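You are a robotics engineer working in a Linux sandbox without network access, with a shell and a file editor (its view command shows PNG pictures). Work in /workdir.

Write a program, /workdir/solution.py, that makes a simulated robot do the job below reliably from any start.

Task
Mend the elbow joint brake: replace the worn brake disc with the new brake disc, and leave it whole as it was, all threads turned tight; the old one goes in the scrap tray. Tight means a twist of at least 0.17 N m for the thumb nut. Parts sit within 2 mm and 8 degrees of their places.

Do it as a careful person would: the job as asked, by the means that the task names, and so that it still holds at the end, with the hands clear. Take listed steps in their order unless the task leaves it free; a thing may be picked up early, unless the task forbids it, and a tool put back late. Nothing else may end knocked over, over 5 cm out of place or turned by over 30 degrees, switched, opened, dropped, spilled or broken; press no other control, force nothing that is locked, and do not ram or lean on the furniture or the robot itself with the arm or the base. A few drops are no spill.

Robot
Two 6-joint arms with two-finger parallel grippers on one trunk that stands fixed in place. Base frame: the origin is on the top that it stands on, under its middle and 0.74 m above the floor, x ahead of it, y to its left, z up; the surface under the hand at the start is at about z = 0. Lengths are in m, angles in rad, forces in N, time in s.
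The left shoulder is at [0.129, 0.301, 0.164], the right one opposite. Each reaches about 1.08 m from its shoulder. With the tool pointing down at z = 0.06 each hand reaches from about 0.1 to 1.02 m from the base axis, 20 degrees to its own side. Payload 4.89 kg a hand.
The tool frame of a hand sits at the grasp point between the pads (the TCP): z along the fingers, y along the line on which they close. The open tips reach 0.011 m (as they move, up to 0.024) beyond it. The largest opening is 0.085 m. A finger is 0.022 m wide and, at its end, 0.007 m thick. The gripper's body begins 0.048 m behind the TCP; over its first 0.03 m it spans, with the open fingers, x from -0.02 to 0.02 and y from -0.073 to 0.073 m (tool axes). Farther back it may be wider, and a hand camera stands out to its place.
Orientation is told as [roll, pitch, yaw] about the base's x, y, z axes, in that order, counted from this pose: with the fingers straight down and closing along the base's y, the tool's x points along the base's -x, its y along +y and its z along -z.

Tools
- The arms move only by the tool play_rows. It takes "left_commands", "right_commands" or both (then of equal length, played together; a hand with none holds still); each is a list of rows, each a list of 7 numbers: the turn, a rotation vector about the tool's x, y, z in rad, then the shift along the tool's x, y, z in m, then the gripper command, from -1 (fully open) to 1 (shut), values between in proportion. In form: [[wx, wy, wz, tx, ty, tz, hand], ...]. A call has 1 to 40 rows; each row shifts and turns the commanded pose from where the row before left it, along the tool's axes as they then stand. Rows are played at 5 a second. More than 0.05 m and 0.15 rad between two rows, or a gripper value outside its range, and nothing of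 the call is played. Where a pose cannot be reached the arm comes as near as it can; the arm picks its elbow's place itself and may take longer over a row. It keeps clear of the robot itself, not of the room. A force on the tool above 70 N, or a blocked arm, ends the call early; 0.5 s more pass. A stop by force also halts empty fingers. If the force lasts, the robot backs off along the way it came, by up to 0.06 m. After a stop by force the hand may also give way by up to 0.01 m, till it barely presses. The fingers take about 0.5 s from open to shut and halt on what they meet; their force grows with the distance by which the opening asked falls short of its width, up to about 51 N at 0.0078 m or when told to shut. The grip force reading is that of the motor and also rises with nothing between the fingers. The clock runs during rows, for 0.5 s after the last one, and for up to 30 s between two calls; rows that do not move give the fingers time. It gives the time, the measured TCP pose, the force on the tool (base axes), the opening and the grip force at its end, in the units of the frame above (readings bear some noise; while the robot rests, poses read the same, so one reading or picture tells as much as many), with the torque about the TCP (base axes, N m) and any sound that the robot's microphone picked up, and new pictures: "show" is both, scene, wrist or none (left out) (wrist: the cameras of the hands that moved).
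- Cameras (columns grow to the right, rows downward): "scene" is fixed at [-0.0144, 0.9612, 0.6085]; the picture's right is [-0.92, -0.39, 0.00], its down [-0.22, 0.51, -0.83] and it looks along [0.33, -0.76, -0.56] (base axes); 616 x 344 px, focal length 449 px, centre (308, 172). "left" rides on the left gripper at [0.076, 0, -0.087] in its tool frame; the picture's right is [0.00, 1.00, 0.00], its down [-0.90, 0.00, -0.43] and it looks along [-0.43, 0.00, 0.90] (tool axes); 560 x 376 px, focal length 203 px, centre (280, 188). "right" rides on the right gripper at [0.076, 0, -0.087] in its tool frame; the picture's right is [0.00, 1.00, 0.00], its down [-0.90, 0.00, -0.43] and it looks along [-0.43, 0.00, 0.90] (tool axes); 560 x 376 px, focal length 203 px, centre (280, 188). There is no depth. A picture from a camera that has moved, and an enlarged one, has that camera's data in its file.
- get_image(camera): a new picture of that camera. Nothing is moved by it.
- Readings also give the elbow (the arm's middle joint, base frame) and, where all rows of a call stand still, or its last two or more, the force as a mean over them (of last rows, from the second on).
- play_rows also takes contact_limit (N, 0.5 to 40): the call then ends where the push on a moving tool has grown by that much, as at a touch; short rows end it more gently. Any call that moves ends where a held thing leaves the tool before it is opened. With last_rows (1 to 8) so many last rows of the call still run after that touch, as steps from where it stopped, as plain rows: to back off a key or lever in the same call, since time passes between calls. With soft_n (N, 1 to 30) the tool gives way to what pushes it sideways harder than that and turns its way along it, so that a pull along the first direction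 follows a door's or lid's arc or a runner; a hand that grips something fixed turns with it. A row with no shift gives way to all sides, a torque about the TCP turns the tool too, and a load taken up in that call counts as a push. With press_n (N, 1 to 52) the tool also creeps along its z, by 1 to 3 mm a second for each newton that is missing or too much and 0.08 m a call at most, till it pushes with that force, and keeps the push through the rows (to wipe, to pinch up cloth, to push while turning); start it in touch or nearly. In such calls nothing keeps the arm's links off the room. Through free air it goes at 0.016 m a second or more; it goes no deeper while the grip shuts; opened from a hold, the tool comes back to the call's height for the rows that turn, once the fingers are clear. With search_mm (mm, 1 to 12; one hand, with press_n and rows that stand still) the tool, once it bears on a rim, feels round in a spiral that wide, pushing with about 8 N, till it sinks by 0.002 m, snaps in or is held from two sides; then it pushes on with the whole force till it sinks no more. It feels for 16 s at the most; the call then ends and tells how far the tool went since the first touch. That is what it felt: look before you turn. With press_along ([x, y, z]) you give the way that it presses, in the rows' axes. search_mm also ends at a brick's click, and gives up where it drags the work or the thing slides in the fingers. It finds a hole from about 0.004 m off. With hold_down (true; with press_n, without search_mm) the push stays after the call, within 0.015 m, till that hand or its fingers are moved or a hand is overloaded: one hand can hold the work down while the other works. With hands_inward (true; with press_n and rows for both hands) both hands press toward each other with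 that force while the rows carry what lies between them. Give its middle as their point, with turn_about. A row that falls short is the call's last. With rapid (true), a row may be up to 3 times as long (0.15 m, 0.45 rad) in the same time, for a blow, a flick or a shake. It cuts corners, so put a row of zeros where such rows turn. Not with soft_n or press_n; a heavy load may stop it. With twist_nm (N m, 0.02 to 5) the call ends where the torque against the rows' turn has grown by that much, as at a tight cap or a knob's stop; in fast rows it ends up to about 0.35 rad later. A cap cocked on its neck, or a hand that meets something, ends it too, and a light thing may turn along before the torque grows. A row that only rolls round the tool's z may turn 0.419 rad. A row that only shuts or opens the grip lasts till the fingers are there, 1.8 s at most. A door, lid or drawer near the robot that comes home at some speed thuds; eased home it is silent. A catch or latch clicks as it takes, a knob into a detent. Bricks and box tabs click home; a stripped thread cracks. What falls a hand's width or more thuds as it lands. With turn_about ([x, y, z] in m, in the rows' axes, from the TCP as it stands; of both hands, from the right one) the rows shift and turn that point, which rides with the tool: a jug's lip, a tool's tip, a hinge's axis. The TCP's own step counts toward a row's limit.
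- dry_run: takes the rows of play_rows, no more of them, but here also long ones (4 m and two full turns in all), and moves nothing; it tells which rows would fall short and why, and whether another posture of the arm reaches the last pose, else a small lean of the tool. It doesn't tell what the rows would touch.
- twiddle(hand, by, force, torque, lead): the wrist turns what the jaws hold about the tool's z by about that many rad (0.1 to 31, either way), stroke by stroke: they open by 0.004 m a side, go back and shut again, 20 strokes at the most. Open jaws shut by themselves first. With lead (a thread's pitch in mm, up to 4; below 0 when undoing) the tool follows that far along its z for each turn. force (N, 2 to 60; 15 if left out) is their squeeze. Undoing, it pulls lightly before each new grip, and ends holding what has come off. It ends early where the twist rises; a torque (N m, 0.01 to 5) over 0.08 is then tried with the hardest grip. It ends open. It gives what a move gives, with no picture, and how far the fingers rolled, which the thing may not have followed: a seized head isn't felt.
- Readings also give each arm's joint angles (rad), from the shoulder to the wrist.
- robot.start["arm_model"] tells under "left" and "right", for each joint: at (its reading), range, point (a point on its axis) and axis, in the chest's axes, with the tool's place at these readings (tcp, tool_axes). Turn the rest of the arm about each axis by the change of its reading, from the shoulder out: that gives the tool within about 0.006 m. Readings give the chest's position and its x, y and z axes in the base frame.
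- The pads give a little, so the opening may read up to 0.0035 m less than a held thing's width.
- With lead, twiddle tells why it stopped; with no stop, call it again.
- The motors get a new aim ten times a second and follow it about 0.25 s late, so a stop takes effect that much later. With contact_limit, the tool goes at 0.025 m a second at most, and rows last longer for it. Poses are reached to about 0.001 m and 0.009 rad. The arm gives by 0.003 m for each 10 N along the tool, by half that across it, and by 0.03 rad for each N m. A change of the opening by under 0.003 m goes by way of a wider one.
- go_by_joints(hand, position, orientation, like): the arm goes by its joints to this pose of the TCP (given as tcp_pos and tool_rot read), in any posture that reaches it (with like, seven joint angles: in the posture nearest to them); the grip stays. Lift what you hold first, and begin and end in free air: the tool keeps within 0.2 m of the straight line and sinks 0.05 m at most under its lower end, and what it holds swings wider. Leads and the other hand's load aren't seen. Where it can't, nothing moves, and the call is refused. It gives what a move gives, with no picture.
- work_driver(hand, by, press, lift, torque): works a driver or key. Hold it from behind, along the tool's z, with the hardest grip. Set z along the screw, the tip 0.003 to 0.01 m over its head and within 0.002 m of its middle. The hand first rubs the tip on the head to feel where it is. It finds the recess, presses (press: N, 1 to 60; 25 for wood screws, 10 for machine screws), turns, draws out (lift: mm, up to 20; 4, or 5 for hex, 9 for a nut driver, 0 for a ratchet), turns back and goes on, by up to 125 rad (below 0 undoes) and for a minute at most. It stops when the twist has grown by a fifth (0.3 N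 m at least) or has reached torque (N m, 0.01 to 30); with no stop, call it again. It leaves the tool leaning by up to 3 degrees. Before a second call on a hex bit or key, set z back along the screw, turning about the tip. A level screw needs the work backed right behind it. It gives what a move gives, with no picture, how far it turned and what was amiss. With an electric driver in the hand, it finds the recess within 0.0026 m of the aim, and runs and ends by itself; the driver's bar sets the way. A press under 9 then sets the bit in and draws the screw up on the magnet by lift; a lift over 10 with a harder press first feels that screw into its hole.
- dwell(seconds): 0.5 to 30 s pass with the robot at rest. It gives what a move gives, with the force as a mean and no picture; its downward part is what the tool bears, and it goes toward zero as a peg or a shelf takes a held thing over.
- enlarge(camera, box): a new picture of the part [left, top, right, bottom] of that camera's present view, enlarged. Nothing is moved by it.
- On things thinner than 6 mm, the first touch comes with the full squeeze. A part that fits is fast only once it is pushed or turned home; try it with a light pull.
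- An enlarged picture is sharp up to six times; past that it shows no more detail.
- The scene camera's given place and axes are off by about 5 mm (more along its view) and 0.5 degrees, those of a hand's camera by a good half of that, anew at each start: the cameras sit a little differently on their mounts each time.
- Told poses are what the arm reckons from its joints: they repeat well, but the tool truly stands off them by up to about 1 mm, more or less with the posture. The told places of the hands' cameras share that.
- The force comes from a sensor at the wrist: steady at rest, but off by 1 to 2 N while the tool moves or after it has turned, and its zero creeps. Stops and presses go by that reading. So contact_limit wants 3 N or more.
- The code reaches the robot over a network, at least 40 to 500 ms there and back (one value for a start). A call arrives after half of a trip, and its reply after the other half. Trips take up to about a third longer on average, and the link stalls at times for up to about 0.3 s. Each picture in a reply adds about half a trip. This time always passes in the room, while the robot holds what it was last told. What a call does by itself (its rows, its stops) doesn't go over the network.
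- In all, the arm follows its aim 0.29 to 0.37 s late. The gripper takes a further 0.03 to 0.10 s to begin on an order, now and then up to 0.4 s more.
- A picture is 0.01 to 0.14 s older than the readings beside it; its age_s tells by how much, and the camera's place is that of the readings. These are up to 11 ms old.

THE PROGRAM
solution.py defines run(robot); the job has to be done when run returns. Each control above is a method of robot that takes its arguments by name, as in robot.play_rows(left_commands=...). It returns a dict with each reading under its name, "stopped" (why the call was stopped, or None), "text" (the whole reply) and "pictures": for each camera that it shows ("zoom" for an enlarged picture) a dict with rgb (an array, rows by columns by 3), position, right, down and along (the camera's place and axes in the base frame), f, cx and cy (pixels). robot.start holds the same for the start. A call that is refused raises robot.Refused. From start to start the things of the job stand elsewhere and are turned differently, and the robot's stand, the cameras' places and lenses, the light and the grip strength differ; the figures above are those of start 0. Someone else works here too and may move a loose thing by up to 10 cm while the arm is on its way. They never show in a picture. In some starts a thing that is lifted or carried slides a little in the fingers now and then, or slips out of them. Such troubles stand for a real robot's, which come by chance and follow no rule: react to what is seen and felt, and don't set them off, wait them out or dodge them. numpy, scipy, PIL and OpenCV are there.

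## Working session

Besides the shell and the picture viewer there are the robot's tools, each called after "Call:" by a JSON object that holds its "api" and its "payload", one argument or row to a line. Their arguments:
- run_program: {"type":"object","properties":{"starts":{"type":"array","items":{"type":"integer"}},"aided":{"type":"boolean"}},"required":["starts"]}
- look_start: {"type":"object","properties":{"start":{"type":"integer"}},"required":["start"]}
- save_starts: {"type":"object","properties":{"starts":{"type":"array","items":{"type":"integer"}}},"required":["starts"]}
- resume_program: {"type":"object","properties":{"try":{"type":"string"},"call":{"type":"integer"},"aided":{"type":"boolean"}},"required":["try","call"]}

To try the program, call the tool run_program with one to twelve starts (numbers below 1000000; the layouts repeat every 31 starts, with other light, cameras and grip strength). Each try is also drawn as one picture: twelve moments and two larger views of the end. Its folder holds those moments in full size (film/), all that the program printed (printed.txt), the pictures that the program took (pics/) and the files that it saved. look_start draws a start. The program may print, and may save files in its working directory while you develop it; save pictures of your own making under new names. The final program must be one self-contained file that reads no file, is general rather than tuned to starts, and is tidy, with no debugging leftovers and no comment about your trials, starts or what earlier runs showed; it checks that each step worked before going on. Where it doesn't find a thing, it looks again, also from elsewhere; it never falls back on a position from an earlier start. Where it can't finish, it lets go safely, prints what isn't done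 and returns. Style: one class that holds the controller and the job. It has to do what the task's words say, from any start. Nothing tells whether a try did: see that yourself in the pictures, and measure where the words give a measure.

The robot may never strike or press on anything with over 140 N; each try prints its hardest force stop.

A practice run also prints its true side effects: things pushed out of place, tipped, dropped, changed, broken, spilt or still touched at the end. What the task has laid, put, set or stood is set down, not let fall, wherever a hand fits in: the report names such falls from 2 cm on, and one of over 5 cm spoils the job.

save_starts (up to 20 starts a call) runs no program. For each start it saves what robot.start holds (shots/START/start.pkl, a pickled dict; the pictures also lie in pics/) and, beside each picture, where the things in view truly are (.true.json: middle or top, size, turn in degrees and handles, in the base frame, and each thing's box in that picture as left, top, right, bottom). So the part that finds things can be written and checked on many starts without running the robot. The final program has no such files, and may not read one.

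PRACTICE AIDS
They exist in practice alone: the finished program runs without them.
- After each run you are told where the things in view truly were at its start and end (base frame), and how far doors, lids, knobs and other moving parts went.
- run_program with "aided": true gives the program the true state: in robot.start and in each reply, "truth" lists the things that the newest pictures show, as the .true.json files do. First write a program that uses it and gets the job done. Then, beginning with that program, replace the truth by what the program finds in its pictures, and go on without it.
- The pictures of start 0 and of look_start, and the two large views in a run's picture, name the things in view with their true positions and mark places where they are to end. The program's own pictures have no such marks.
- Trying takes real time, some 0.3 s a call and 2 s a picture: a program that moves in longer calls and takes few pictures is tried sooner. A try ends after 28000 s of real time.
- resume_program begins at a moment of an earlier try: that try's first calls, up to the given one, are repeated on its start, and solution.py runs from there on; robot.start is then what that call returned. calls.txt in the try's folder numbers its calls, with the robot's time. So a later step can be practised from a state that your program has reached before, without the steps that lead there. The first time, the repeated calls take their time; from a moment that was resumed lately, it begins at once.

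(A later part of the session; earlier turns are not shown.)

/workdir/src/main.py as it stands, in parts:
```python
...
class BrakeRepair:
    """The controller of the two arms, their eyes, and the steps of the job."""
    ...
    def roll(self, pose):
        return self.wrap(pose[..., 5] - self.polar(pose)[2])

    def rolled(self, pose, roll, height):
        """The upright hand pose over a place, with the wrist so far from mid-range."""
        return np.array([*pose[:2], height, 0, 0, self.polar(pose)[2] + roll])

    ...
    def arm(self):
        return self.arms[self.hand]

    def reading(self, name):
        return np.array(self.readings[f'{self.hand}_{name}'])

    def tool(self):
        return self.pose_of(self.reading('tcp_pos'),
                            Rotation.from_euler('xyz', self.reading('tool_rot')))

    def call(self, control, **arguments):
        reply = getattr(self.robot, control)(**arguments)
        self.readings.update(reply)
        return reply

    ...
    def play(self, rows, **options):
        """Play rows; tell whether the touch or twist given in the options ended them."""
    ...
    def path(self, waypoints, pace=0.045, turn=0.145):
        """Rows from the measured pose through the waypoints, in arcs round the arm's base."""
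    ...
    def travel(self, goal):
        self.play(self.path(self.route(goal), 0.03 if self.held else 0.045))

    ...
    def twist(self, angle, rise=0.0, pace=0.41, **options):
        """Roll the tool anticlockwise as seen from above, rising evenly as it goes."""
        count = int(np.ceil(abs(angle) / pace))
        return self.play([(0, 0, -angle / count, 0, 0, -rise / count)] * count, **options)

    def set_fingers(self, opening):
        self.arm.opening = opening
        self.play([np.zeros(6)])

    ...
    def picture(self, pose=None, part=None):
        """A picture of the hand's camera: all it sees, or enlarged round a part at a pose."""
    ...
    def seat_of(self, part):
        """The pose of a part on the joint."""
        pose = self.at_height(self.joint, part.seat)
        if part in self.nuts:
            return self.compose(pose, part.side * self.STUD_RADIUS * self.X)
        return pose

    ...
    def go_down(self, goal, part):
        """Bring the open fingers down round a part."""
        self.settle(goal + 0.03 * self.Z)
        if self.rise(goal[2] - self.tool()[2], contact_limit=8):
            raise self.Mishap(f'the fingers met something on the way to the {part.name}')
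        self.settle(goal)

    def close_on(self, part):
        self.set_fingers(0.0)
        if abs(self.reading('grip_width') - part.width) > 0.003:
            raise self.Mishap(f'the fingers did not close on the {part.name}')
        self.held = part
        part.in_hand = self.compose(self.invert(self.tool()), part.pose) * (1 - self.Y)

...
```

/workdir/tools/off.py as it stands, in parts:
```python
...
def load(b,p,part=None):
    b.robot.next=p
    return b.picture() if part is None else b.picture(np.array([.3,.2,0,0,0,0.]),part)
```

Call:
{"api": "run_program", "payload": {
  "starts": [1]
}}

```text
start 1: the program ran to its end; ended at 85 s after 51 calls; force stops 0; side effects: none; picture: runs/016_start1/film.png
truly, at the start (base frame, m): new brake disc middle [0.187, 0.177, 0.008], turned -172.0 degrees; joint cover middle [0.323, 0.225, 0.083], turned -90.0 degrees; scrap top [0.3, 0.395, 0.004], turned -79.0 degrees; legend plate middle [0.358, -0.06, 0.018], turned -90.0 degrees; leaflet middle [0.521, 0.381, 0.133], turned -94.0 degrees; cable gland middle [0.356, -0.152, 0.01], turned -75.0 degrees; scrap tray middle [0.3, 0.395, 0.011], turned -79.0 degrees; green contact block middle [0.263, -0.115, 0.022], turned -90.0 degrees; red contact block middle [0.263, -0.16, 0.022], turned -90.0 degrees
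truly, at the end (base frame, m): new brake disc middle [0.187, 0.177, 0.008], turned -172.0 degrees; joint cover middle [0.323, 0.225, 0.083], turned -90.0 degrees; scrap top [0.3, 0.395, 0.004], turned -79.0 degrees; scrap tray middle [0.3, 0.395, 0.011], turned -79.0 degrees; leaflet middle [0.521, 0.381, 0.133], turned -94.0 degrees; green contact block middle [0.263, -0.115, 0.022], turned -90.0 degrees; cable gland middle [0.356, -0.152, 0.01], turned -75.0 degrees; red contact block middle [0.263, -0.16, 0.022], turned -90.0 degrees
zero rows
[0.2, -0.5, 0.1, -3.0, 0.0, -1.0]
[0.2, -0.5, 0.1, -3.0, 0.0, -1.0]
[0.2, -0.5, 0.1, -3.0, 0.0, -1.0]
[0.2, -0.5, 0.1, -3.0, 0.0, -1.0]
[0.2, -0.5, 0.1, -3.0, 0.0, -1.0]
[0.2, -0.5, 0.1, -3.0, 0.0, -1.0]
[0.2, -0.5, 0.1, -3.0, 0.0, -1.0]
[0.2, -0.5, 0.1, -3.0, 0.0, -1.0]
fingers
[0.2, -0.5, 0.1, -3.0, 0.0, -1.0]
[0.2, -0.5, 0.0, -3.0, 0.0, -1.0]
[0.2, -0.5, 0.0, -3.0, 0.0, -1.0]
[0.1, -0.5, -0.1, -3.0, 0.0, -1.0]
[0.1, -0.5, -0.1, -3.0, 2.0, -1.0]
[0.1, -0.5, -0.1, -3.0, 2.0, -1.0]
steps of 0.3mm along tool y
[0.1, -0.5, -0.1, -3.0, 2.0, -1.0]
[0.1, -0.5, -0.2, -3.0, 2.0, -1.0]
[-0.6, 0.3, -0.5, -3.0, 2.0, -1.0]
[-1.4, -0.3, -0.5, -3.0, 0.0, -1.0]
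[-1.4, -0.3, -0.5, -3.0, 2.0, -1.0]
[-1.4, -0.3, -0.4, -3.0, 2.0, -1.0]
[-2.1, 0.1, -0.4, -3.0, 2.0, -1.0]
[-2.2, 0.1, -0.4, -3.0, 2.0, -1.0]
[-2.2, 0.1, -0.4, -3.0, 2.0, -1.0]
[-2.5, -0.8, -0.7, -3.0, 0.0, -1.0]
steps of 0.002 about tool x
[-2.5, -0.8, -0.7, -3.0, 2.0, -1.0]
[-2.5, -0.8, -0.6, 3.0, -5.0, -1.0]
[-2.6, -0.9, -0.7, 3.0, -5.0, -1.0]
[-2.6, -0.9, -0.7, 3.0, -5.0, -1.0]
[-2.5, -0.9, -0.8, -2.0, -12.0, -1.0]
[-2.6, -0.8, -0.7, -2.0, -12.0, -1.0]
[-2.6, -0.8, -0.8, -2.0, -12.0, -1.0]
[-2.6, -0.8, -0.7, -2.0, -12.0, -1.0]
[-2.7, -0.9, -0.6, 3.0, -16.0, -1.0]
[-2.7, -0.9, -0.7, 5.0, -17.0, -1.0]
up-down
[-2.9, -0.8, 0.0, 5.0, -17.0, -1.0]
[-2.9, -0.8, 0.0, 5.0, -17.0, -1.0]
[-2.8, -0.7, 0.0, 3.0, -17.0, -1.0]
[-2.7, -0.7, -0.2, 3.0, -17.0, -1.0]
[-2.7, -0.7, 0.1, 5.0, -17.0, -1.0]
[-2.7, -0.7, -0.3, 3.0, -17.0, -1.0]
[-2.7, -0.7, 0.1, 5.0, -17.0, -1.0]
[-2.6, -0.7, -0.3, 3.0, -17.0, -1.0]
twist
[-2.9, -0.6, -0.8, -0.7, -19.4, -3781.1]
[-2.8, -0.7, -0.6, 0.0, -17.0, 3.0]
[-2.5, -0.5, 0.3, 1.6, -21.2, -3783.1]
[-2.7, -0.3, -0.2, 0.0, -19.0, 3.0]
[-3.0, -0.2, -0.6, 2.8, -19.6, -3783.1]
[-2.8, -0.4, -0.7, 2.0, -16.0, 2.0]
```

```bash
cd /workdir && sed -n '/STEP mount ..first/,/STEP mount ..second/p' runs/015_start0/log.txt | grep -v -E "settle|set_fingers" | sed -E 's/r=\[[^,]*, [^,]*, /yaw=[/; s/stopped in row ([0-9]+) \(right hand\): /STOP\1 /' | cut -c1-215 | tail -n +4; echo;  sed -n '/STEP mount ..second/,/STEP mount ..cover/p' runs/015_start0/log.txt | grep -v -E "settle|set_fingers" | sed -E 's/r=\[[^,]*, [^,]*, /yaw=[/; s/stopped in row ([0-9]+) \(right hand\): /STOP\1 /; s/ F=\[[^]]*\]//; s/T=\[[^,]*, [^,]*, /Tz=[/' | cut -c1-150 | tail -32
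```

```text
 346 t501.4 grasp/travel n7  p=[275.1, 157.5, 66.9] yaw=[1.522] F=[0.3, 0.8, 0.1] T=[-0.1, 0.04, 0.01] w=0.0379 g=0.1 
   FIT 347 inspect first thumb nut [274.03, 156.45, 0.0] [0.0, 0.0, -77.8] d=[-0.19, -0.36, 0.0] share 0.79 TRUE [0.274, 0.156, 0.008] -66.0 {'tilt': 0, 'foot_top_z': [0.0, 0.015]}
 353 t508.6 go_down/rise n7 {'contact_limit': 8} p=[273.2, 156.3, 26.3] yaw=[1.513] F=[-0.1, -0.6, 0.4] T=[0.07, -0.03, 0.01] w=0.0379 g=0.1 
 360 t520.4 mount/travel n25  p=[273.2, 310.8, 126.7] yaw=[-2.278] F=[-0.3, -1.1, 1.3] T=[0.16, -0.08, 0.02] w=0.0232 g=50.4 
   FIT 361 look_in_hand first thumb nut [273.15, 310.38, 98.27] [-0.1, 0.5, 64.5] d=[-0.0, -0.28, -1.43] share 0.79 TRUE [0.273, 0.311, 0.107] 76.0 {'tilt': 1, 'foot_top_z': [0.099, 0.115]}
   INHAND first thumb nut was [0.19, -0.0, -26.99] [-0.4, -0.2, -165.0] seen [0.41, 0.18, -28.43] [-0.4, -0.5, -165.0]
 367 t527.7 mount/rise n8 {'contact_limit': 4} p=[272.8, 310.5, 115.4] yaw=[-2.276] F=[-0.2, -0.2, 0.2] T=[0.01, 0.03, -0.01] w=0.0228 g=51.4 ['STOP7 the force on the tool changed by as much as was asked; the ']
 368 t531.8 mount/twist n15 {'press_n': 4} p=[272.7, 310.6, 114.4] yaw=[-1.789] F=[-3.5, -3.1, 0.4] T=[-0.38, 0.54, -0.05] w=0.0228 g=50.7 
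 369 t532.9 on_thread/rise n2  p=[272.7, 310.6, 114.4] yaw=[-1.791] F=[-3.0, -2.0, -5.0] T=[-0.29, 0.5, -0.06] w=0.0228 g=51.0 
 370 t533.9 on_thread/rise n1  p=[272.7, 310.6, 114.4] yaw=[-1.791] F=[-3.9, -3.3, 0.8] T=[-0.38, 0.5, -0.06] w=0.0228 g=50.7 
 372 t539.3 stroke_start/twist n15  p=[273.6, 311.2, 108.3] yaw=[-2.27] F=[0.3, -0.1, 0.1] T=[0.02, 0.04, -0.01] w=0.0319 g=0.0 
 375 t545.2 screw_down/twist n15 {'twist_nm': 0.15} p=[272.9, 311.2, 113.9] yaw=[-1.796] F=[-0.1, 3.2, -9.1] T=[-0.17, 0.53, -0.05] w=0.0228 g=50.6 
 377 t550.2 stroke_start/twist n15  p=[273.4, 310.5, 113.2] yaw=[-2.274] F=[0.6, -0.4, -0.4] T=[0.06, 0.06, 0.01] w=0.0316 g=0.1 
 384 t560.0 screw_down/twist n15 {'twist_nm': 0.15} p=[272.9, 311.0, 113.1] yaw=[-1.782] F=[-2.0, 0.6, -7.4] T=[-0.43, 0.8, -0.07] w=0.0228 g=50.5 
 386 t565.3 stroke_start/twist n15  p=[273.4, 310.9, 111.5] yaw=[-2.271] F=[0.6, 0.4, -0.3] T=[-0.05, 0.09, 0.01] w=0.0316 g=0.1 
 389 t571.2 screw_down/twist n15 {'twist_nm': 0.15} p=[272.9, 311.1, 111.9] yaw=[-1.791] F=[-2.6, -0.6, -10.2] T=[-0.31, 0.45, -0.06] w=0.0228 g=50.4 
 391 t576.1 stroke_start/twist n15  p=[274.1, 310.9, 111.5] yaw=[-2.267] F=[0.2, 0.5, 0.2] T=[-0.07, 0.03, 0.01] w=0.0319 g=0.1 
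 398 t585.9 screw_down/twist n15 {'twist_nm': 0.15} p=[272.9, 311.1, 110.3] yaw=[-1.793] F=[0.3, 1.9, -7.9] T=[-0.4, 0.53, -0.06] w=0.0228 g=50.2 
 400 t590.9 stroke_start/twist n15  p=[273.7, 310.7, 108.9] yaw=[-2.27] F=[0.1, 0.7, -0.1] T=[-0.1, 0.02, 0.0] w=0.0316 g=0.0 
 403 t602.4 screw_down/twist n39 {'twist_nm': 0.15} p=[273.0, 311.4, 110.4] yaw=[-1.796] F=[1.3, 1.7, -12.5] T=[-0.24, 0.56, -0.1] w=0.0228 g=50.6 
 405 t608.2 stroke_start/twist n15  p=[272.9, 310.9, 111.0] yaw=[-2.267] F=[0.7, -0.2, 0.3] T=[0.03, 0.11, 0.0] w=0.0316 g=0.1 
 412 t619.8 screw_down/twist n39 {'twist_nm': 0.15} p=[272.6, 310.2, 109.3] yaw=[0.763] F=[0.6, 0.6, -3.9] T=[-0.04, 0.31, -0.22] w=0.0228 g=51.1 ['STOP23 the torque grew by the amount asked; the commanded pose is']
 414 t622.4 stroke_start/twist n1  p=[272.6, 310.3, 109.2] yaw=[1.108] F=[0.1, 0.0, -2.7] T=[-0.02, 0.11, -0.01] w=0.0316 g=0.1 
 417 t625.5 tighten/torque n1  p=[273.1, 310.8, 109.3] yaw=[1.115] F=[-2.1, 1.4, -2.3] T=[-0.11, 0.11, -0.03] w=0.0228 g=51.0 
 418 t626.5 tighten/twist n1  p=[273.1, 310.8, 109.3] yaw=[1.084] F=[-0.2, 0.7, -1.7] T=[-0.18, 0.07, 0.22] w=0.0228 g=51.1 
 419 t627.4 tighten/twist n1  p=[273.1, 310.8, 109.3] yaw=[1.042] F=[0.2, 0.1, -2.8] T=[-0.12, -0.01, 0.24] w=0.0228 g=50.7 
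 420 t628.4 tighten/twist n1  p=[273.1, 310.8, 109.3] yaw=[1.003] F=[0.5, 0.4, -2.6] T=[-0.04, 0.24, 0.18] w=0.0228 g=51.6 
 421 t629.4 tighten/twist n1  p=[273.1, 310.8, 109.3] yaw=[0.963] F=[0.4, 0.2, -2.4] T=[-0.06, 0.19, 0.16] w=0.0228 g=50.5 
 422 t630.3 tighten/twist n1  p=[273.1, 310.8, 109.3] yaw=[0.923] F=[0.5, 1.2, -2.9] T=[-0.23, 0.11, 0.2] w=0.0228 g=50.9 
 423 t631.3 tighten/twist n1  p=[273.2, 310.8, 109.3] yaw=[0.879] F=[0.5, 0.8, -2.3] T=[-0.14, 0.19, 0.22] w=0.0228 g=50.3 
 424 t632.3 tighten/twist n1  p=[273.1, 310.8, 109.3] yaw=[0.841] F=[0.9, 0.0, -2.0] T=[-0.17, 0.17, 0.21] w=0.0228 g=50.5 
 425 t633.2 tighten/twist n1  p=[273.1, 310.8, 109.2] yaw=[0.803] F=[0.9, 0.0, -3.0] T=[-0.12, 0.14, 0.26] w=0.0228 g=51.3 
 426 t634.2 tighten/twist n1  p=[273.1, 310.7, 109.2] yaw=[0.763] F=[0.7, 0.1, -2.3] T=[-0.21, 0.25, 0.21] w=0.0228 g=51.6 
 427 t635.2 tighten/twist n1  p=[273.1, 310.7, 109.2] yaw=[0.722] F=[0.2, -0.1, -2.7] T=[-0.09, 0.19, 0.21] w=0.0228 g=51.1 
 428 t636.1 tighten/twist n1  p=[273.1, 310.7, 109.2] yaw=[0.684] F=[0.3, 1.1, -3.7] T=[-0.16, 0.12, 0.25] w=0.0228 g=51.1 
 429 t637.1 tighten/twist n1  p=[273.1, 310.7, 109.2] yaw=[0.642] F=[0.8, 0.5, -3.8] T=[-0.13, 0.24, 0.28] w=0.0228 g=50.5 
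 430 t638.1 tighten/twist n1  p=[273.1, 310.7, 109.2] yaw=[0.606] F=[1.3, 1.2, -3.6] T=[-0.14, 0.2, 0.27] w=0.0228 g=51.0 
 431 t639.0 tighten/twist n1  p=[273.4, 310.9, 109.2] yaw=[0.564] F=[0.0, 0.9, -4.0] T=[-0.17, 0.18, 0.3] w=0.0228 g=50.9 
 433 t641.6 release/rise n3  p=[273.7, 311.3, 144.9] yaw=[0.553] F=[0.2, 0.2, -4.2] T=[-0.07, 0.18, -0.03] w=0.0376 g=0.0 
   FIT 434 inspect first thumb nut [273.33, 310.99, 82.3] [0.0, 0.0, 64.8] d=[-0.19, 0.02, 0.0] share 0.61 TRUE [0.273, 0.311, 0.09] 47.0 {'tilt': 0, 'foot_top_z': [0.082, 0.097]}
STEP mount ['second thumb nut'] call 434

 538 t798.7 tighten/torque n1  p=[273.0, 238.8, 109.3] yaw=[1.069] Tz=[0.02] w=0.0228 g=51.5 
 539 t799.7 tighten/twist n1  p=[272.9, 238.8, 109.3] yaw=[1.037] Tz=[0.23] w=0.0228 g=51.3 
 540 t800.6 tighten/twist n1  p=[272.9, 238.8, 109.3] yaw=[0.995] Tz=[0.16] w=0.0228 g=50.6 
 541 t801.6 tighten/twist n1  p=[272.9, 238.8, 109.3] yaw=[0.957] Tz=[0.22] w=0.0228 g=50.9 
 542 t802.6 tighten/twist n1  p=[272.9, 238.8, 109.2] yaw=[0.918] Tz=[0.22] w=0.0228 g=50.6 
 543 t803.5 tighten/twist n1  p=[272.9, 238.8, 109.2] yaw=[0.878] Tz=[0.28] w=0.0228 g=50.7 
 544 t804.5 tighten/twist n1  p=[272.9, 238.8, 109.2] yaw=[0.84] Tz=[0.19] w=0.0228 g=50.3 
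 545 t805.5 tighten/twist n1  p=[272.9, 238.8, 109.2] yaw=[0.799] Tz=[0.22] w=0.0228 g=51.1 
 546 t806.4 tighten/twist n1  p=[272.9, 238.8, 109.2] yaw=[0.759] Tz=[0.23] w=0.0228 g=50.7 
 547 t807.4 tighten/twist n1  p=[272.9, 238.8, 109.2] yaw=[0.719] Tz=[0.28] w=0.0228 g=50.7 
 548 t808.4 tighten/twist n1  p=[272.9, 238.7, 109.2] yaw=[0.679] Tz=[0.22] w=0.0228 g=51.1 
 549 t809.3 tighten/twist n1  p=[272.9, 238.7, 109.2] yaw=[0.642] Tz=[0.26] w=0.0228 g=51.0 
 550 t810.3 tighten/twist n1  p=[272.8, 238.7, 109.2] yaw=[0.599] Tz=[0.29] w=0.0228 g=50.3 
 551 t811.3 tighten/twist n1  p=[272.8, 238.7, 109.2] yaw=[0.559] Tz=[0.17] w=0.0228 g=51.4 
 552 t812.2 tighten/twist n1  p=[272.8, 238.7, 109.2] yaw=[0.518] Tz=[0.22] w=0.0228 g=50.6 
 553 t813.2 tighten/twist n1  p=[272.8, 238.7, 109.2] yaw=[0.48] Tz=[0.17] w=0.0228 g=51.2 
 554 t814.2 tighten/twist n1  p=[272.7, 238.6, 109.1] yaw=[0.433] Tz=[0.24] w=0.0228 g=51.0 
 556 t817.9 stroke_start/twist n9  p=[272.9, 238.8, 109.0] yaw=[-2.314] Tz=[0.01] w=0.0319 g=0.0 
 563 t824.9 screw_down/twist n39 {'twist_nm': 0.15} p=[273.3, 239.3, 109.5] yaw=[-2.335] Tz=[-0.24] w=0.0228 g=50.3 ['STOP2 the torque grew by the amo
 565 t828.4 stroke_start/twist n8  p=[273.4, 239.3, 109.2] yaw=[1.056] Tz=[-0.02] w=0.0316 g=0.1 
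 571 t834.4 tighten/torque n1  p=[273.2, 239.3, 108.7] yaw=[1.067] Tz=[-0.06] w=0.0228 g=50.4 
 572 t835.4 tighten/twist n1  p=[273.2, 239.2, 108.7] yaw=[1.035] Tz=[0.23] w=0.0228 g=51.2 
 573 t836.4 tighten/twist n1  p=[273.2, 239.2, 108.7] yaw=[0.995] Tz=[0.24] w=0.0228 g=50.9 
 574 t837.4 tighten/twist n1  p=[273.2, 239.1, 108.7] yaw=[0.954] Tz=[0.18] w=0.0228 g=50.5 
 575 t838.3 tighten/twist n1  p=[273.2, 239.1, 108.7] yaw=[0.914] Tz=[0.16] w=0.0228 g=51.2 
 576 t839.3 tighten/twist n1  p=[273.2, 239.1, 108.7] yaw=[0.876] Tz=[0.18] w=0.0228 g=51.3 
 577 t840.2 tighten/twist n1  p=[273.2, 239.1, 108.7] yaw=[0.836] Tz=[0.25] w=0.0228 g=51.0 
 578 t841.2 tighten/twist n1  p=[273.2, 239.1, 108.7] yaw=[0.798] Tz=[0.25] w=0.0228 g=50.9 
 579 t842.2 tighten/twist n1  p=[273.2, 239.0, 108.7] yaw=[0.758] Tz=[0.28] w=0.0228 g=50.3 
 581 t844.7 release/rise n3  p=[273.2, 239.0, 144.3] yaw=[0.745] Tz=[-0.02] w=0.0384 g=0.2 
   FIT 582 inspect second thumb nut [273.2, 238.87, 82.3] [0.0, 0.0, 70.7] d=[0.04, -0.1, 0.0] share 0.67 TRUE [0.273, 0.239, 0.09] 48.0 {'tilt': 0, '
STEP mount ['cover'] call 582
```

```bash
cd /workdir && cat > tools/e2.py <<'E'

def run(robot):
    import pickle
    robot_start=robot.start
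    s0=pickle.load(open('/workdir/shots/0/start.pkl','rb'))
    class W:
        start={**s0}
        def __getattr__(s,k): return getattr(robot,k)
    b=BrakeRepair(W()); b.hand='right'; b.readings.update(robot_start)
    b.joint=np.array([.27334,.27497,0,0,0,1.56582])
    nut=b.nuts[0]; nut.pose=b.seat_of(nut)
    goal=b.rolled(nut.pose,0,nut.pose[2]+nut.grip); b.arm.opening=nut.opening
    b.travel(goal+.04*b.Z); b.go_down(goal,nut); b.picture()
    def yaw():
        T=[t for t in b.readings['truth'] if 'nut' in t['name']]
        t=min(T,key=lambda t:abs(t['centre'][1]-.311)); return t['yaw'],t['foot_top_z'][0]
    def step(a,n,pic=1):
        out=[]
        for k in range(n):
            b.play([(0,0,-a,0,0,0)]+[np.zeros(6)]*3); T=b.reading('torque')[2]; w=b.reading('grip_width')
            if pic and k%pic==0: b.picture()
            out.append(f"{np.degrees(b.tool()[5]):.1f}/{yaw()[0]:.0f}/{T:.2f}")
        print(a,' '.join(out),w,b.reading('grip_force'))
    print(yaw()); b.close_on(nut); step(0.00001,4,0)
    print(b.readings['text'][-900:])
    step(.03,12,2); step(-.03,24,2); step(-.1,10,3); step(.03,12,2)
E
cat src/main.py tools/e2.py > solution.py
```

```text
(no output)
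```

Call:
{"api": "resume_program", "payload": {
  "try": "015_start0",
  "call": 50,
  "aided": true
}}

```text
start 0: the program ran to its end; ended at 207 s after 104 calls; force stops 0; side effects: br nut0 is still touched; picture: runs/017_start0/film.png
truly, at the start (base frame, m): new brake disc middle [0.227, 0.371, 0.008], turned 138.0 degrees; joint cover middle [0.273, 0.275, 0.083], turned -90.0 degrees; scrap top [0.292, 0.519, 0.004], turned -69.0 degrees; leaflet middle [0.499, 0.394, 0.133], turned -97.0 degrees; legend plate middle [0.308, -0.01, 0.018], turned -90.0 degrees; red contact block middle [0.213, -0.02, 0.022], turned -90.0 degrees; cable gland middle [0.306, -0.102, 0.01], turned -75.0 degrees; green contact block middle [0.213, -0.065, 0.022], turned -90.0 degrees; red contact block middle [0.213, -0.11, 0.022], turned -90.0 degrees; scrap tray middle [0.292, 0.519, 0.011], turned -69.0 degrees; leaflet middle [0.572, -0.265, 0.133], turned -90.0 degrees
truly, at the end (base frame, m): new brake disc middle [0.227, 0.371, 0.008], turned 138.0 degrees; brake magnet middle [0.273, 0.275, 0.07], turned -90.0 degrees; thumb nut middle [0.273, 0.311, 0.09], turned -98.0 degrees; thumb nut middle [0.273, 0.239, 0.09], turned -90.0 degrees; joint cover middle [0.113, 0.236, 0.039], turned -63.0 degrees; worn brake disc middle [0.273, 0.275, 0.058], turned -90.0 degrees; scrap top [0.292, 0.519, 0.004], turned -69.0 degrees; scrap tray middle [0.292, 0.519, 0.011], turned -69.0 degrees; leaflet middle [0.499, 0.394, 0.133], turned -97.0 degrees; red contact block middle [0.213, -0.02, 0.022], turned -90.0 degrees; green contact block middle [0.213, -0.065, 0.022], turned -90.0 degrees; red contact block middle [0.213, -0.11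, 0.022], turned -90.0 degrees
(-90.0, 0.082)
1e-05 63.8/-90/-0.04 63.8/-90/-0.03 63.8/-90/-0.03 63.8/-90/-0.02 0.0228 50.4
time_s: 109.7
left_tcp_pos: [-0.3133, 0.6716, 0.399]
left_tool_rot: [-0.002, 0.0, 2.846]
left_force: [-2.2, -0.1, 0.2]
left_mean force: [-2.26, -0.1, 0.41]
left_torque: [-0.02, -0.44, -0.01]
left_grip_width: 0.0852
left_grip_force: 0.1
left_joint angles: [-2.852, -0.138, 0.0, 1.566, 1.428, 1.569, -0.005]
left_elbow: [0.1182, 0.41, 0.585]
right_tcp_pos: [0.2733, 0.3113, 0.1093]
right_tool_rot: [0.007, -0.002, 1.114]
right_force: [-1.7, 0.9, 0.5]
right_mean force: [-1.95, 0.8, 0.42]
right_torque: [0.03, 0.12, -0.02]
right_grip_width: 0.0228
right_grip_force: 50.4
right_joint angles: [1.108, 0.719, 0.0, 1.196, 1.916, 1.564, -0.005]
right_elbow: [0.1791, -0.1659, 0.4842]
right joints allow a turn about the tool's z of: [2.967, -2.967]
chest position: [-0.0001, -0.0002, 0.164]
chest axes: [[1.0, 0.0, 0.0], [0.0, 1.0, 0.0], [0.0, 0.0, 1.0]]
0.03 65.6/-88/-0.04 67.0/-87/-0.03 69.1/-85/-0.01 70.5/-83/-0.04 72.6/-81/0.00 74.0/-80/0.00 75.9/-78/-0.01 77.4/-77/-0.04 79.3/-75/-0.02 81.1/-73/0.00 82.6/-71/-0.03 84.5/-69/-0.02 0.0228 50.6
-0.03 83.0/-71/0.01 81.0/-73/0.01 79.6/-74/0.00 77.9/-76/0.00 75.9/-78/0.00 74.5/-80/0.01 72.4/-82/0.00 71.0/-83/0.01 69.3/-85/0.01 67.2/-87/0.02 65.8/-88/0.03 64.2/-90/0.00 62.2/-92/0.04 60.7/-93/0.00 58.8/-95/0.05 57.3/-97/-0.01 55.3/-99/0.07 53.9/-100/0.07 52.0/-102/-0.01 50.4/-103/0.10 48.5/-105/0.05 47.0/-106/0.17 45.1/-108/0.12 43.5/-109/0.10 0.0228 50.7
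-0.1 37.8/-112/0.10 32.3/-112/0.11 26.5/-112/0.19 20.8/-113/0.12 15.1/-114/0.11 9.0/-114/0.12 3.5/-115/0.11 -2.2/-115/0.10 -7.8/-116/0.14 -14.0/-116/0.09 0.0228 50.9
0.03 -12.9/-115/-0.19 -11.0/-114/-0.16 -9.1/-113/-0.16 -7.7/-111/-0.13 -5.8/-109/-0.15 -3.8/-108/-0.11 -2.3/-106/-0.15 -0.3/-104/-0.12 1.2/-103/-0.09 3.2/-101/-0.07 4.7/-100/-0.09 6.5/-98/-0.09 0.0228 50.8
```

```bash
cd /workdir && cat > tools/e2.py <<'E'

def run(robot):
    import pickle
    robot_start=robot.start
    s0=pickle.load(open('/workdir/shots/0/start.pkl','rb'))
    class W:
        start={**s0}
        def __getattr__(s,k): return getattr(robot,k)
    b=BrakeRepair(W()); b.hand='right'; b.readings.update(robot_start)
    b.joint=np.array([.27334,.27497,0,0,0,1.56582])
    nut=b.nuts[0]; nut.pose=b.seat_of(nut)
    goal=b.rolled(nut.pose,0,nut.pose[2]+nut.grip); b.arm.opening=nut.opening
    b.travel(goal+.04*b.Z); b.go_down(goal,nut); b.picture()
    def yaw():
        T=[t for t in b.readings['truth'] if 'nut' in t['name']]
        t=min(T,key=lambda t:abs(t['centre'][1]-.311)); return t['yaw']
    def T(n=4):
        return np.mean([b.call('dwell',seconds=.5)['right_torque'][2] for k in range(n)])
    def back():
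        b.held=None; b.set_fingers(.032); b.twist(-b.roll(b.tool())+1e-4); b.set_fingers(0); a=np.radians(-90-yaw())+1e-4; b.twist(a,pace=.03); b.set_fingers(.032)
    def trial(name,dz,ang,pace):
        b.set_fingers(.032); b.play(b.path([b.rolled(nut.pose,ang/2,nut.pose[2]+nut.grip+dz)])); b.set_fingers(0); y0=yaw()
        b.twist(-ang,pace=pace); t1=b.reading('torque')[2]; t2=T(2); y=yaw(); w=b.reading('grip_width'); g=b.reading('grip_force'); b.set_fingers(.032); t0=T(3)
        print(name,dz,ang,pace,'from',y0,'to',y,yaw(),f'T {t1-t0:.2f} {t2-t0:.2f}',w,g,b.readings['text'].split('\n')[0][:60]); back()
    trial('a',0,1.5,.03); trial('a',0,1.5,.15); trial('a',0,2.4,.41); trial('b',-.002,1.5,.15); trial('c',.003,1.5,.15); trial('c',.006,1.5,.15)
    b.play(b.path([b.rolled(nut.pose,0,nut.pose[2]+nut.grip)]))
    for tq in (.17,.25,.4):
        y0=yaw(); r=b.call('twiddle',hand='right',by=3,force=30,torque=tq,lead=1); print('twiddle',tq,y0,yaw(),[l for l in r['text'].split('\n') if not l.startswith(('left','right','chest'))]); 
E
cat src/main.py tools/e2.py > solution.py
```

```text
(no output)
```

Call:
{"api": "resume_program", "payload": {
  "try": "015_start0",
  "call": 50,
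  "aided": true
}}

```text
start 0: the program ran to its end; ended at 290 s after 108 calls; force stops 0; side effects: none; picture: runs/018_start0/film.png
truly, at the start (base frame, m): new brake disc middle [0.227, 0.371, 0.008], turned 138.0 degrees; joint cover middle [0.273, 0.275, 0.083], turned -90.0 degrees; scrap top [0.292, 0.519, 0.004], turned -69.0 degrees; leaflet middle [0.499, 0.394, 0.133], turned -97.0 degrees; legend plate middle [0.308, -0.01, 0.018], turned -90.0 degrees; red contact block middle [0.213, -0.02, 0.022], turned -90.0 degrees; cable gland middle [0.306, -0.102, 0.01], turned -75.0 degrees; green contact block middle [0.213, -0.065, 0.022], turned -90.0 degrees; red contact block middle [0.213, -0.11, 0.022], turned -90.0 degrees; scrap tray middle [0.292, 0.519, 0.011], turned -69.0 degrees; leaflet middle [0.572, -0.265, 0.133], turned -90.0 degrees
truly, at the end (base frame, m): new brake disc middle [0.227, 0.371, 0.008], turned 138.0 degrees; brake magnet middle [0.273, 0.275, 0.07], turned -90.0 degrees; thumb nut middle [0.273, 0.311, 0.09], turned -117.0 degrees; thumb nut middle [0.273, 0.239, 0.09], turned -90.0 degrees; joint cover middle [0.113, 0.236, 0.039], turned -63.0 degrees; worn brake disc middle [0.273, 0.275, 0.058], turned -90.0 degrees; scrap top [0.292, 0.519, 0.004], turned -69.0 degrees; scrap tray middle [0.292, 0.519, 0.011], turned -69.0 degrees; leaflet middle [0.499, 0.394, 0.133], turned -97.0 degrees; legend plate middle [0.308, -0.01, 0.018], turned -90.0 degrees; red contact block middle [0.213, -0.02, 0.022], turned -90.0 degrees; green contact block middle [0.213, -0.065, 0.022], turned -90.0 degrees; red contact block middle [0.213, -0.11, 0.022], turned -90.0 degrees
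a 0 1.5 0.03 from -90.0 to -116.0 -116.0 T 0.22 0.09 0.0228 50.6 time_s: 125.2
a 0 1.5 0.15 from -94.0 to -115.0 -115.0 T 0.23 0.11 0.0228 50.7 time_s: 147.3
a 0 2.4 0.41 from -96.0 to -118.0 -118.0 T 0.26 0.06 0.0228 50.5 time_s: 169.3
b -0.002 1.5 0.15 from -101.0 to -116.0 -116.0 T 0.18 0.07 0.0228 51.1 time_s: 192.1
c 0.003 1.5 0.15 from -94.0 to -116.0 -115.0 T 0.22 0.07 0.0228 50.9 time_s: 215.1
c 0.006 1.5 0.15 from -96.0 to -115.0 -115.0 T 0.25 0.08 0.0228 50.4 time_s: 237.4
twiddle 0.17 -96.0 -106.0 ['time_s: 259.5', 'fingers rolled: 0.0', 'strokes: 2', 'stopped: the twist at the wrist rose to the torque asked for']
twiddle 0.25 -106.0 -108.0 ['time_s: 271.6', 'fingers rolled: 0.0', 'strokes: 2', 'stopped: the twist at the wrist rose to the torque asked for']
twiddle 0.4 -108.0 -117.0 ['time_s: 290.3', 'fingers rolled: 3.002', 'strokes: 3']
```

```bash
cd /workdir && cat > tools/e2.py <<'E'

def run(robot):
    import pickle
    robot_start=robot.start
    s0=pickle.load(open('/workdir/shots/1/start.pkl','rb'))
    class W:
        start={**s0}
        def __getattr__(s,k): return getattr(robot,k)
    b=BrakeRepair(W()); b.hand='right'; b.readings.update(robot_start)
    b.joint=np.array([.3235,.22527,0,0,0,-1.56886])
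    nut=b.nuts[0]; nut.pose=b.seat_of(nut)
    goal=b.rolled(nut.pose,0,nut.pose[2]+nut.grip); b.arm.opening=nut.opening
    b.travel(goal+.04*b.Z); b.go_down(goal,nut); b.picture()
    def yaw():
        T=[t for t in b.readings['truth'] if 'nut' in t['name']]
        t=min(T,key=lambda t:abs(t['centre'][1]-nut.pose[1])); return t['yaw']
    def T(n=4):
        return np.mean([b.call('dwell',seconds=.5)['right_torque'][2] for k in range(n)])
    def back():
        b.held=None; b.set_fingers(.032); b.twist(-b.roll(b.tool())+1e-4); b.set_fingers(0); a=np.radians(-88-yaw())+1e-4; b.twist(a,pace=.03); b.set_fingers(.032)
    def trial(name,dz,ang,pace,n=1):
        b.set_fingers(.032); b.play(b.path([b.rolled(nut.pose,ang/2*n,nut.pose[2]+nut.grip+dz)])); b.set_fingers(0); y0=yaw(); ys=[]
        for k in range(n): b.twist(-ang,pace=pace); ys.append(yaw())
        t1=b.reading('torque')[2]; w=b.reading('grip_width'); g=b.reading('grip_force'); b.set_fingers(.032); t0=T(3)
        print(name,dz,ang,pace,'from',y0,'to',ys,f'T {t1-t0:.2f}',w,g); back()
    trial('a',0,1.5,.05); trial('a',0,2.4,.41); trial('a',0,5,.41); trial('r',0,.41,.41,8)
    for tq in (.08,.12,.15,.17,.2):
        b.play(b.path([b.rolled(nut.pose,0,nut.pose[2]+nut.grip)])); b.set_fingers(0); y0=yaw()
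        s=b.twist(-.6,pace=.015,twist_nm=tq); print('twist_nm',tq,s,y0,yaw(),b.reading('torque')[2]); back()
    b.play(b.path([b.rolled(nut.pose,0,nut.pose[2]+nut.grip)]))
    for tq in (.4,):
        y0=yaw(); r=b.call('twiddle',hand='right',by=3,force=60,torque=tq,lead=1); print('twiddle',tq,y0,yaw(),[l for l in r['text'].split('\n') if not l.startswith(('left','right','chest'))]); 
E
cat src/main.py tools/e2.py > solution.py
```

```text
(no output)
```

Call:
{"api": "resume_program", "payload": {
  "try": "015_start1",
  "call": 45,
  "aided": true
}}

```text
start 1: the program ran to its end; ended at 341 s after 110 calls; force stops 0; side effects: none; picture: runs/019_start1/film.png
truly, at the start (base frame, m): new brake disc middle [0.187, 0.177, 0.008], turned -172.0 degrees; joint cover middle [0.323, 0.225, 0.083], turned -90.0 degrees; scrap top [0.3, 0.395, 0.004], turned -79.0 degrees; legend plate middle [0.358, -0.06, 0.018], turned -90.0 degrees; leaflet middle [0.521, 0.381, 0.133], turned -94.0 degrees; cable gland middle [0.356, -0.152, 0.01], turned -75.0 degrees; scrap tray middle [0.3, 0.395, 0.011], turned -79.0 degrees; green contact block middle [0.263, -0.115, 0.022], turned -90.0 degrees; red contact block middle [0.263, -0.16, 0.022], turned -90.0 degrees
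truly, at the end (base frame, m): new brake disc middle [0.187, 0.177, 0.008], turned -172.0 degrees; brake magnet middle [0.323, 0.225, 0.07], turned -90.0 degrees; thumb nut middle [0.323, 0.261, 0.09], turned -90.0 degrees; thumb nut middle [0.323, 0.189, 0.09], turned -116.0 degrees; joint cover middle [0.183, 0.286, 0.039], turned -57.0 degrees; worn brake disc middle [0.323, 0.225, 0.058], turned -90.0 degrees; scrap top [0.3, 0.395, 0.004], turned -79.0 degrees; scrap tray middle [0.3, 0.395, 0.011], turned -79.0 degrees; legend plate middle [0.358, -0.06, 0.018], turned -90.0 degrees; leaflet middle [0.521, 0.381, 0.133], turned -94.0 degrees; green contact block middle [0.263, -0.115, 0.022], turned -90.0 degrees; cable gland middle [0.356, -0.152, 0.01], turned -75.0 degrees; red contact block middle [0.263, -0.16, 0.022], turned -90.0 degrees
a 0 1.5 0.05 from -90.0 to [-115.0] T 0.25 0.0229 39.2
a 0 2.4 0.41 from -99.0 to [-117.0] T 0.21 0.0229 38.5
a 0 5 0.41 from -101.0 to [-117.0] T 0.32 0.0229 38.4
r 0 0.41 0.41 from -100.0 to [-112.0, -113.0, -116.0, -116.0, -116.0, -117.0, -117.0, -117.0] T 0.31 0.0229 38.8
twist_nm 0.08 True -101.0 -101.0 -0.13
twist_nm 0.12 True -88.0 -97.0 -0.11
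twist_nm 0.15 True -88.0 -99.0 -0.07
twist_nm 0.17 True -89.0 -106.0 -0.01
twist_nm 0.2 True -88.0 -106.0 -0.07
twiddle 0.4 -89.0 -116.0 ['time_s: 341.0', 'fingers rolled: 3.002', 'strokes: 3']
```

```bash
cd /workdir && sed -n '/STEP mount ..new/,/STEP mount ..magnet/p' runs/015_start0/log.txt | cut -c1-290 | head -22; python - <<'E'
import pickle,json,numpy as np
for s in range(20):
    T={}
    for c in ('scene','left','right'):
        for t in json.load(open(f'shots/{s}/pics/000_{c}.true.json'))['things']:
            if 'centre' in t: T[t['name']]=np.array(t['centre'][:2])
    R=np.array([.06,-.42]);L=np.array([.06,.42]); f=lambda k:f"{T[k].tolist()} R{np.hypot(*(T[k]-R)):.3f} L{np.hypot(*(T[k]-L)):.3f}" if k in T else None
    print(s,T['joint cover'],'disc',f('new brake disc'),'tray',f('scrap tray'))
E
python -c "
import pickle;s=pickle.load(open('/workdir/shots/0/start.pkl','rb'));print(s['arm_model']['left'])"
```

```text
STEP mount ['new disc'] call 253
 255 t395.9 find/travel n4  p=[230.8, 371.4, 180.1] r=[0.0, 0.0, 1.192] F=[-0.2, -0.4, -1.2] T=[0.06, -0.05, 0.03] w=0.0852 g=0.1 
   FIT 257 find new disc [227.42, 370.96, 0.0] [0.0, 0.0, 17.7] d=[-0.32, -0.74, 0.0] share 0.68 TRUE [0.227, 0.371, 0.008] 138.0 {'tilt': 0, 'foot_top_z': [0.0, 0.016]}
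 259 t400.6 grasp/travel n16  p=[229.1, 371.9, 73.9] r=[-0.005, -0.005, -0.742] F=[-0.2, 1.3, -6.7] T=[-0.22, 0.18, -0.01] w=0.0464 g=0.1 
   FIT 260 inspect new disc [227.46, 370.98, 0.0] [0.0, 0.0, 17.6] d=[0.04, 0.03, 0.0] share 0.72 TRUE [0.227, 0.371, 0.008] 138.0 {'tilt': 0, 'foot_top_z': [0.0, 0.016]}
 261 t401.9 go_down/settle n1  p=[228.3, 371.2, 71.6] r=[0.004, -0.003, -0.74] F=[-0.5, 1.0, -7.2] T=[-0.19, 0.15, 0.0] w=0.0464 g=0.1 ['right hand out of reach, approached as far as the arm can: row 1 (row 1: the arm would mee']
MISHAP call 261 the right arm fell short of its pose: 
 262 t402.9 _run_code/set_fingers n1  p=[228.4, 371.2, 71.7] r=[0.005, -0.002, -0.74] F=[-0.7, 0.7, -6.9] T=[-0.13, 0.11, -0.01] w=0.0464 g=0.0 
 263 t404.3 _run_code/rise n3  p=[228.2, 371.3, 101.8] r=[0.005, -0.002, -0.74] F=[-0.1, 0.8, -7.1] T=[-0.13, 0.19, -0.03] w=0.0464 g=0.0 
 265 t408.4 find/travel n16  p=[227.2, 371.2, 179.7] r=[0.0, 0.0, 1.202] F=[-0.5, 0.4, -1.8] T=[-0.05, -0.09, 0.02] w=0.0464 g=0.0 
   FIT 267 find new disc [227.56, 371.12, 0.0] [0.0, 0.0, 17.5] d=[0.1, 0.14, 0.0] share 0.69 TRUE [0.227, 0.371, 0.008] 138.0 {'tilt': 0, 'foot_top_z': [0.0, 0.016]}
 269 t413.1 grasp/travel n16  p=[227.3, 371.5, 81.8] r=[-0.005, 0.002, -0.747] F=[-0.4, 0.8, -6.6] T=[-0.16, 0.18, 0.01] w=0.0464 g=0.1 ['right hand out of reach, approached as far as the arm can: row 16 (row 16: the arm would m']
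MISHAP call 269 the right arm fell short of its pose: 
 270 t414.1 _run_code/set_fingers n1  p=[227.2, 371.4, 81.9] r=[-0.004, 0.001, -0.745] F=[-0.2, 0.6, -6.8] T=[-0.14, 0.19, -0.01] w=0.0464 g=0.1 
 271 t415.5 _run_code/rise n3  p=[227.1, 371.4, 112.0] r=[-0.004, 0.001, -0.745] F=[-0.4, 0.8, -7.2] T=[-0.16, 0.18, -0.03] w=0.0464 g=0.0 
 273 t419.6 find/travel n16  p=[226.9, 371.2, 180.4] r=[0.002, 0.005, 1.194] F=[-0.6, 0.5, -1.0] T=[-0.07, -0.11, 0.01] w=0.0464 g=0.1 
   FIT 275 find new disc [227.41, 370.94, 0.0] [0.0, 0.0, 17.6] d=[-0.15, -0.18, 0.0] share 0.71 TRUE [0.227, 0.371, 0.008] 138.0 {'tilt': 0, 'foot_top_z': [0.0, 0.016]}
   unreachable [0.227, 0.371, 0.034, 0.0, 0.0, 5.543]
 278 t423.1 grasp/travel n9  p=[228.1, 370.5, 73.4] r=[-0.002, -0.004, 0.309] F=[-0.7, 1.1, -3.5] T=[-0.16, -0.01, 0.02] w=0.0464 g=0.1 
   FIT 279 inspect new disc [227.08, 370.58, 0.0] [0.0, 0.0, 17.3] d=[-0.33, -0.36, 0.0] share 0.71 TRUE [0.227, 0.371, 0.008] 138.0 {'tilt': 0, 'foot_top_z': [0.0, 0.016]}
 280 t424.5 go_down/settle n1  p=[227.2, 370.8, 64.4] r=[-0.001, -0.004, 0.302] F=[-0.2, 0.8, -3.7] T=[-0.11, 0.06, 0.01] w=0.0464 g=0.1 
 281 t426.6 go_down/rise n7 {'contact_limit': 8} p=[227.0, 371.0, 34.2] r=[-0.001, -0.004, 0.302] F=[-0.7, -0.1, 0.0] T=[0.0, -0.11, 0.01] w=0.0464 g=0.0 
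0 [0.273 0.275] disc [0.227, 0.371] R0.808 L0.174 tray [0.292, 0.519] R0.967 L0.252
1 [0.323 0.225] disc [0.187, 0.177] R0.610 L0.274 tray [0.3, 0.395] R0.850 L0.241
2 [0.273 0.275] disc [0.156, 0.148] R0.576 L0.288 tray [0.286, 0.521] R0.968 L0.248
3 [0.323 0.225] disc [0.397, 0.372] R0.861 L0.340 tray [0.331, 0.51] R0.969 L0.286
4 [0.323 0.225] disc [0.132, 0.106] R0.531 L0.322 tray [0.333, 0.458] R0.919 L0.276
5 [0.273 0.175] disc [0.105, 0.146] R0.568 L0.278 tray [0.231, 0.427] R0.864 L0.171
6 [0.273 0.275] disc [0.364, 0.134] R0.632 L0.417 tray [0.263, 0.436] R0.880 L0.204
7 [0.323 0.225] disc [0.148, 0.073] R0.501 L0.358 tray [0.274, 0.433] R0.879 L0.214
8 [0.273 0.275] disc [0.067, 0.22] R0.640 L0.200 tray [0.272, 0.562] R1.005 L0.255
9 [0.273 0.275] disc None tray [0.263, 0.467] R0.910 L0.208
10 [0.323 0.225] disc [0.198, 0.085] R0.524 L0.362 tray [0.317, 0.488] R0.944 L0.266
11 [0.323 0.225] disc [0.207, 0.232] R0.668 L0.239 tray [0.286, 0.399] R0.850 L0.227
12 [0.323 0.225] disc [0.169, 0.058] R0.490 L0.378 tray [0.232, 0.421] R0.858 L0.172
13 [0.323 0.225] disc [0.272, 0.408] R0.855 L0.212 tray [0.357, 0.524] R0.990 L0.315
14 [0.323 0.225] disc [0.203, 0.298] R0.732 L0.188 tray [0.314, 0.482] R0.937 L0.261
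15 [0.323 0.225] disc [0.231, 0.053] R0.503 L0.405 tray [0.345, 0.401] R0.869 L0.286
16 [0.273 0.275] disc [0.306, 0.085] R0.562 L0.416 tray None
17 [0.273 0.275] disc [0.215, 0.422] R0.856 L0.155 tray [0.235, 0.584] R1.019 L0.240
18 [0.323 0.225] disc [0.216, 0.105] R0.548 L0.352 tray [0.336, 0.448] R0.911 L0.277
19 [0.323 0.225] disc [0.407, 0.092] R0.619 L0.477 tray [0.276, 0.424] R0.871 L0.216
{'at': [-0.52569, -0.27646, 0.0, 1.83783, 1.55998, 1.5708, -0.52552], 'range': [[-2.96706, 2.96706], [-1.65806, 1.95477], [0.0, 0.0], [0.03491, 2.86234], [-1.15192, 4.76475], [-2.96706, 2.96706], [-3.05433, 3.05433]], 'point': [[0.06, 0.42, 0.0], [0.1292, 0.3006, 0.0], [0.1292, 0.3006, 0.0], [-0.0368, 0.3557, 0.4089], [0.3022, 0.5524, 0.4126], [0.366, 0.4426, 0.4126], [0.4523, 0.4927, 0.3125]], 'axis': [[0.0, 0.0, -1.0], [-0.5018, 0.865, 0.0], [0.0, 0.0, 0.0], [-0.5018, 0.865, 0.0], [0.5018, -0.865, 0.0], [0.865, 0.5018, -0.0014], [0.0012, 0.0007, 1.0]], 'slides': [False, False, False, False, False, False, False], 'tcp': [0.4522, 0.4926, 0.1704], 'tool_axes': [[-1.0, -0.0001, 0.0012], [-0.0001, 1.0, -0.0007], [-0.0012, -0.0007, -1.0]]}
```

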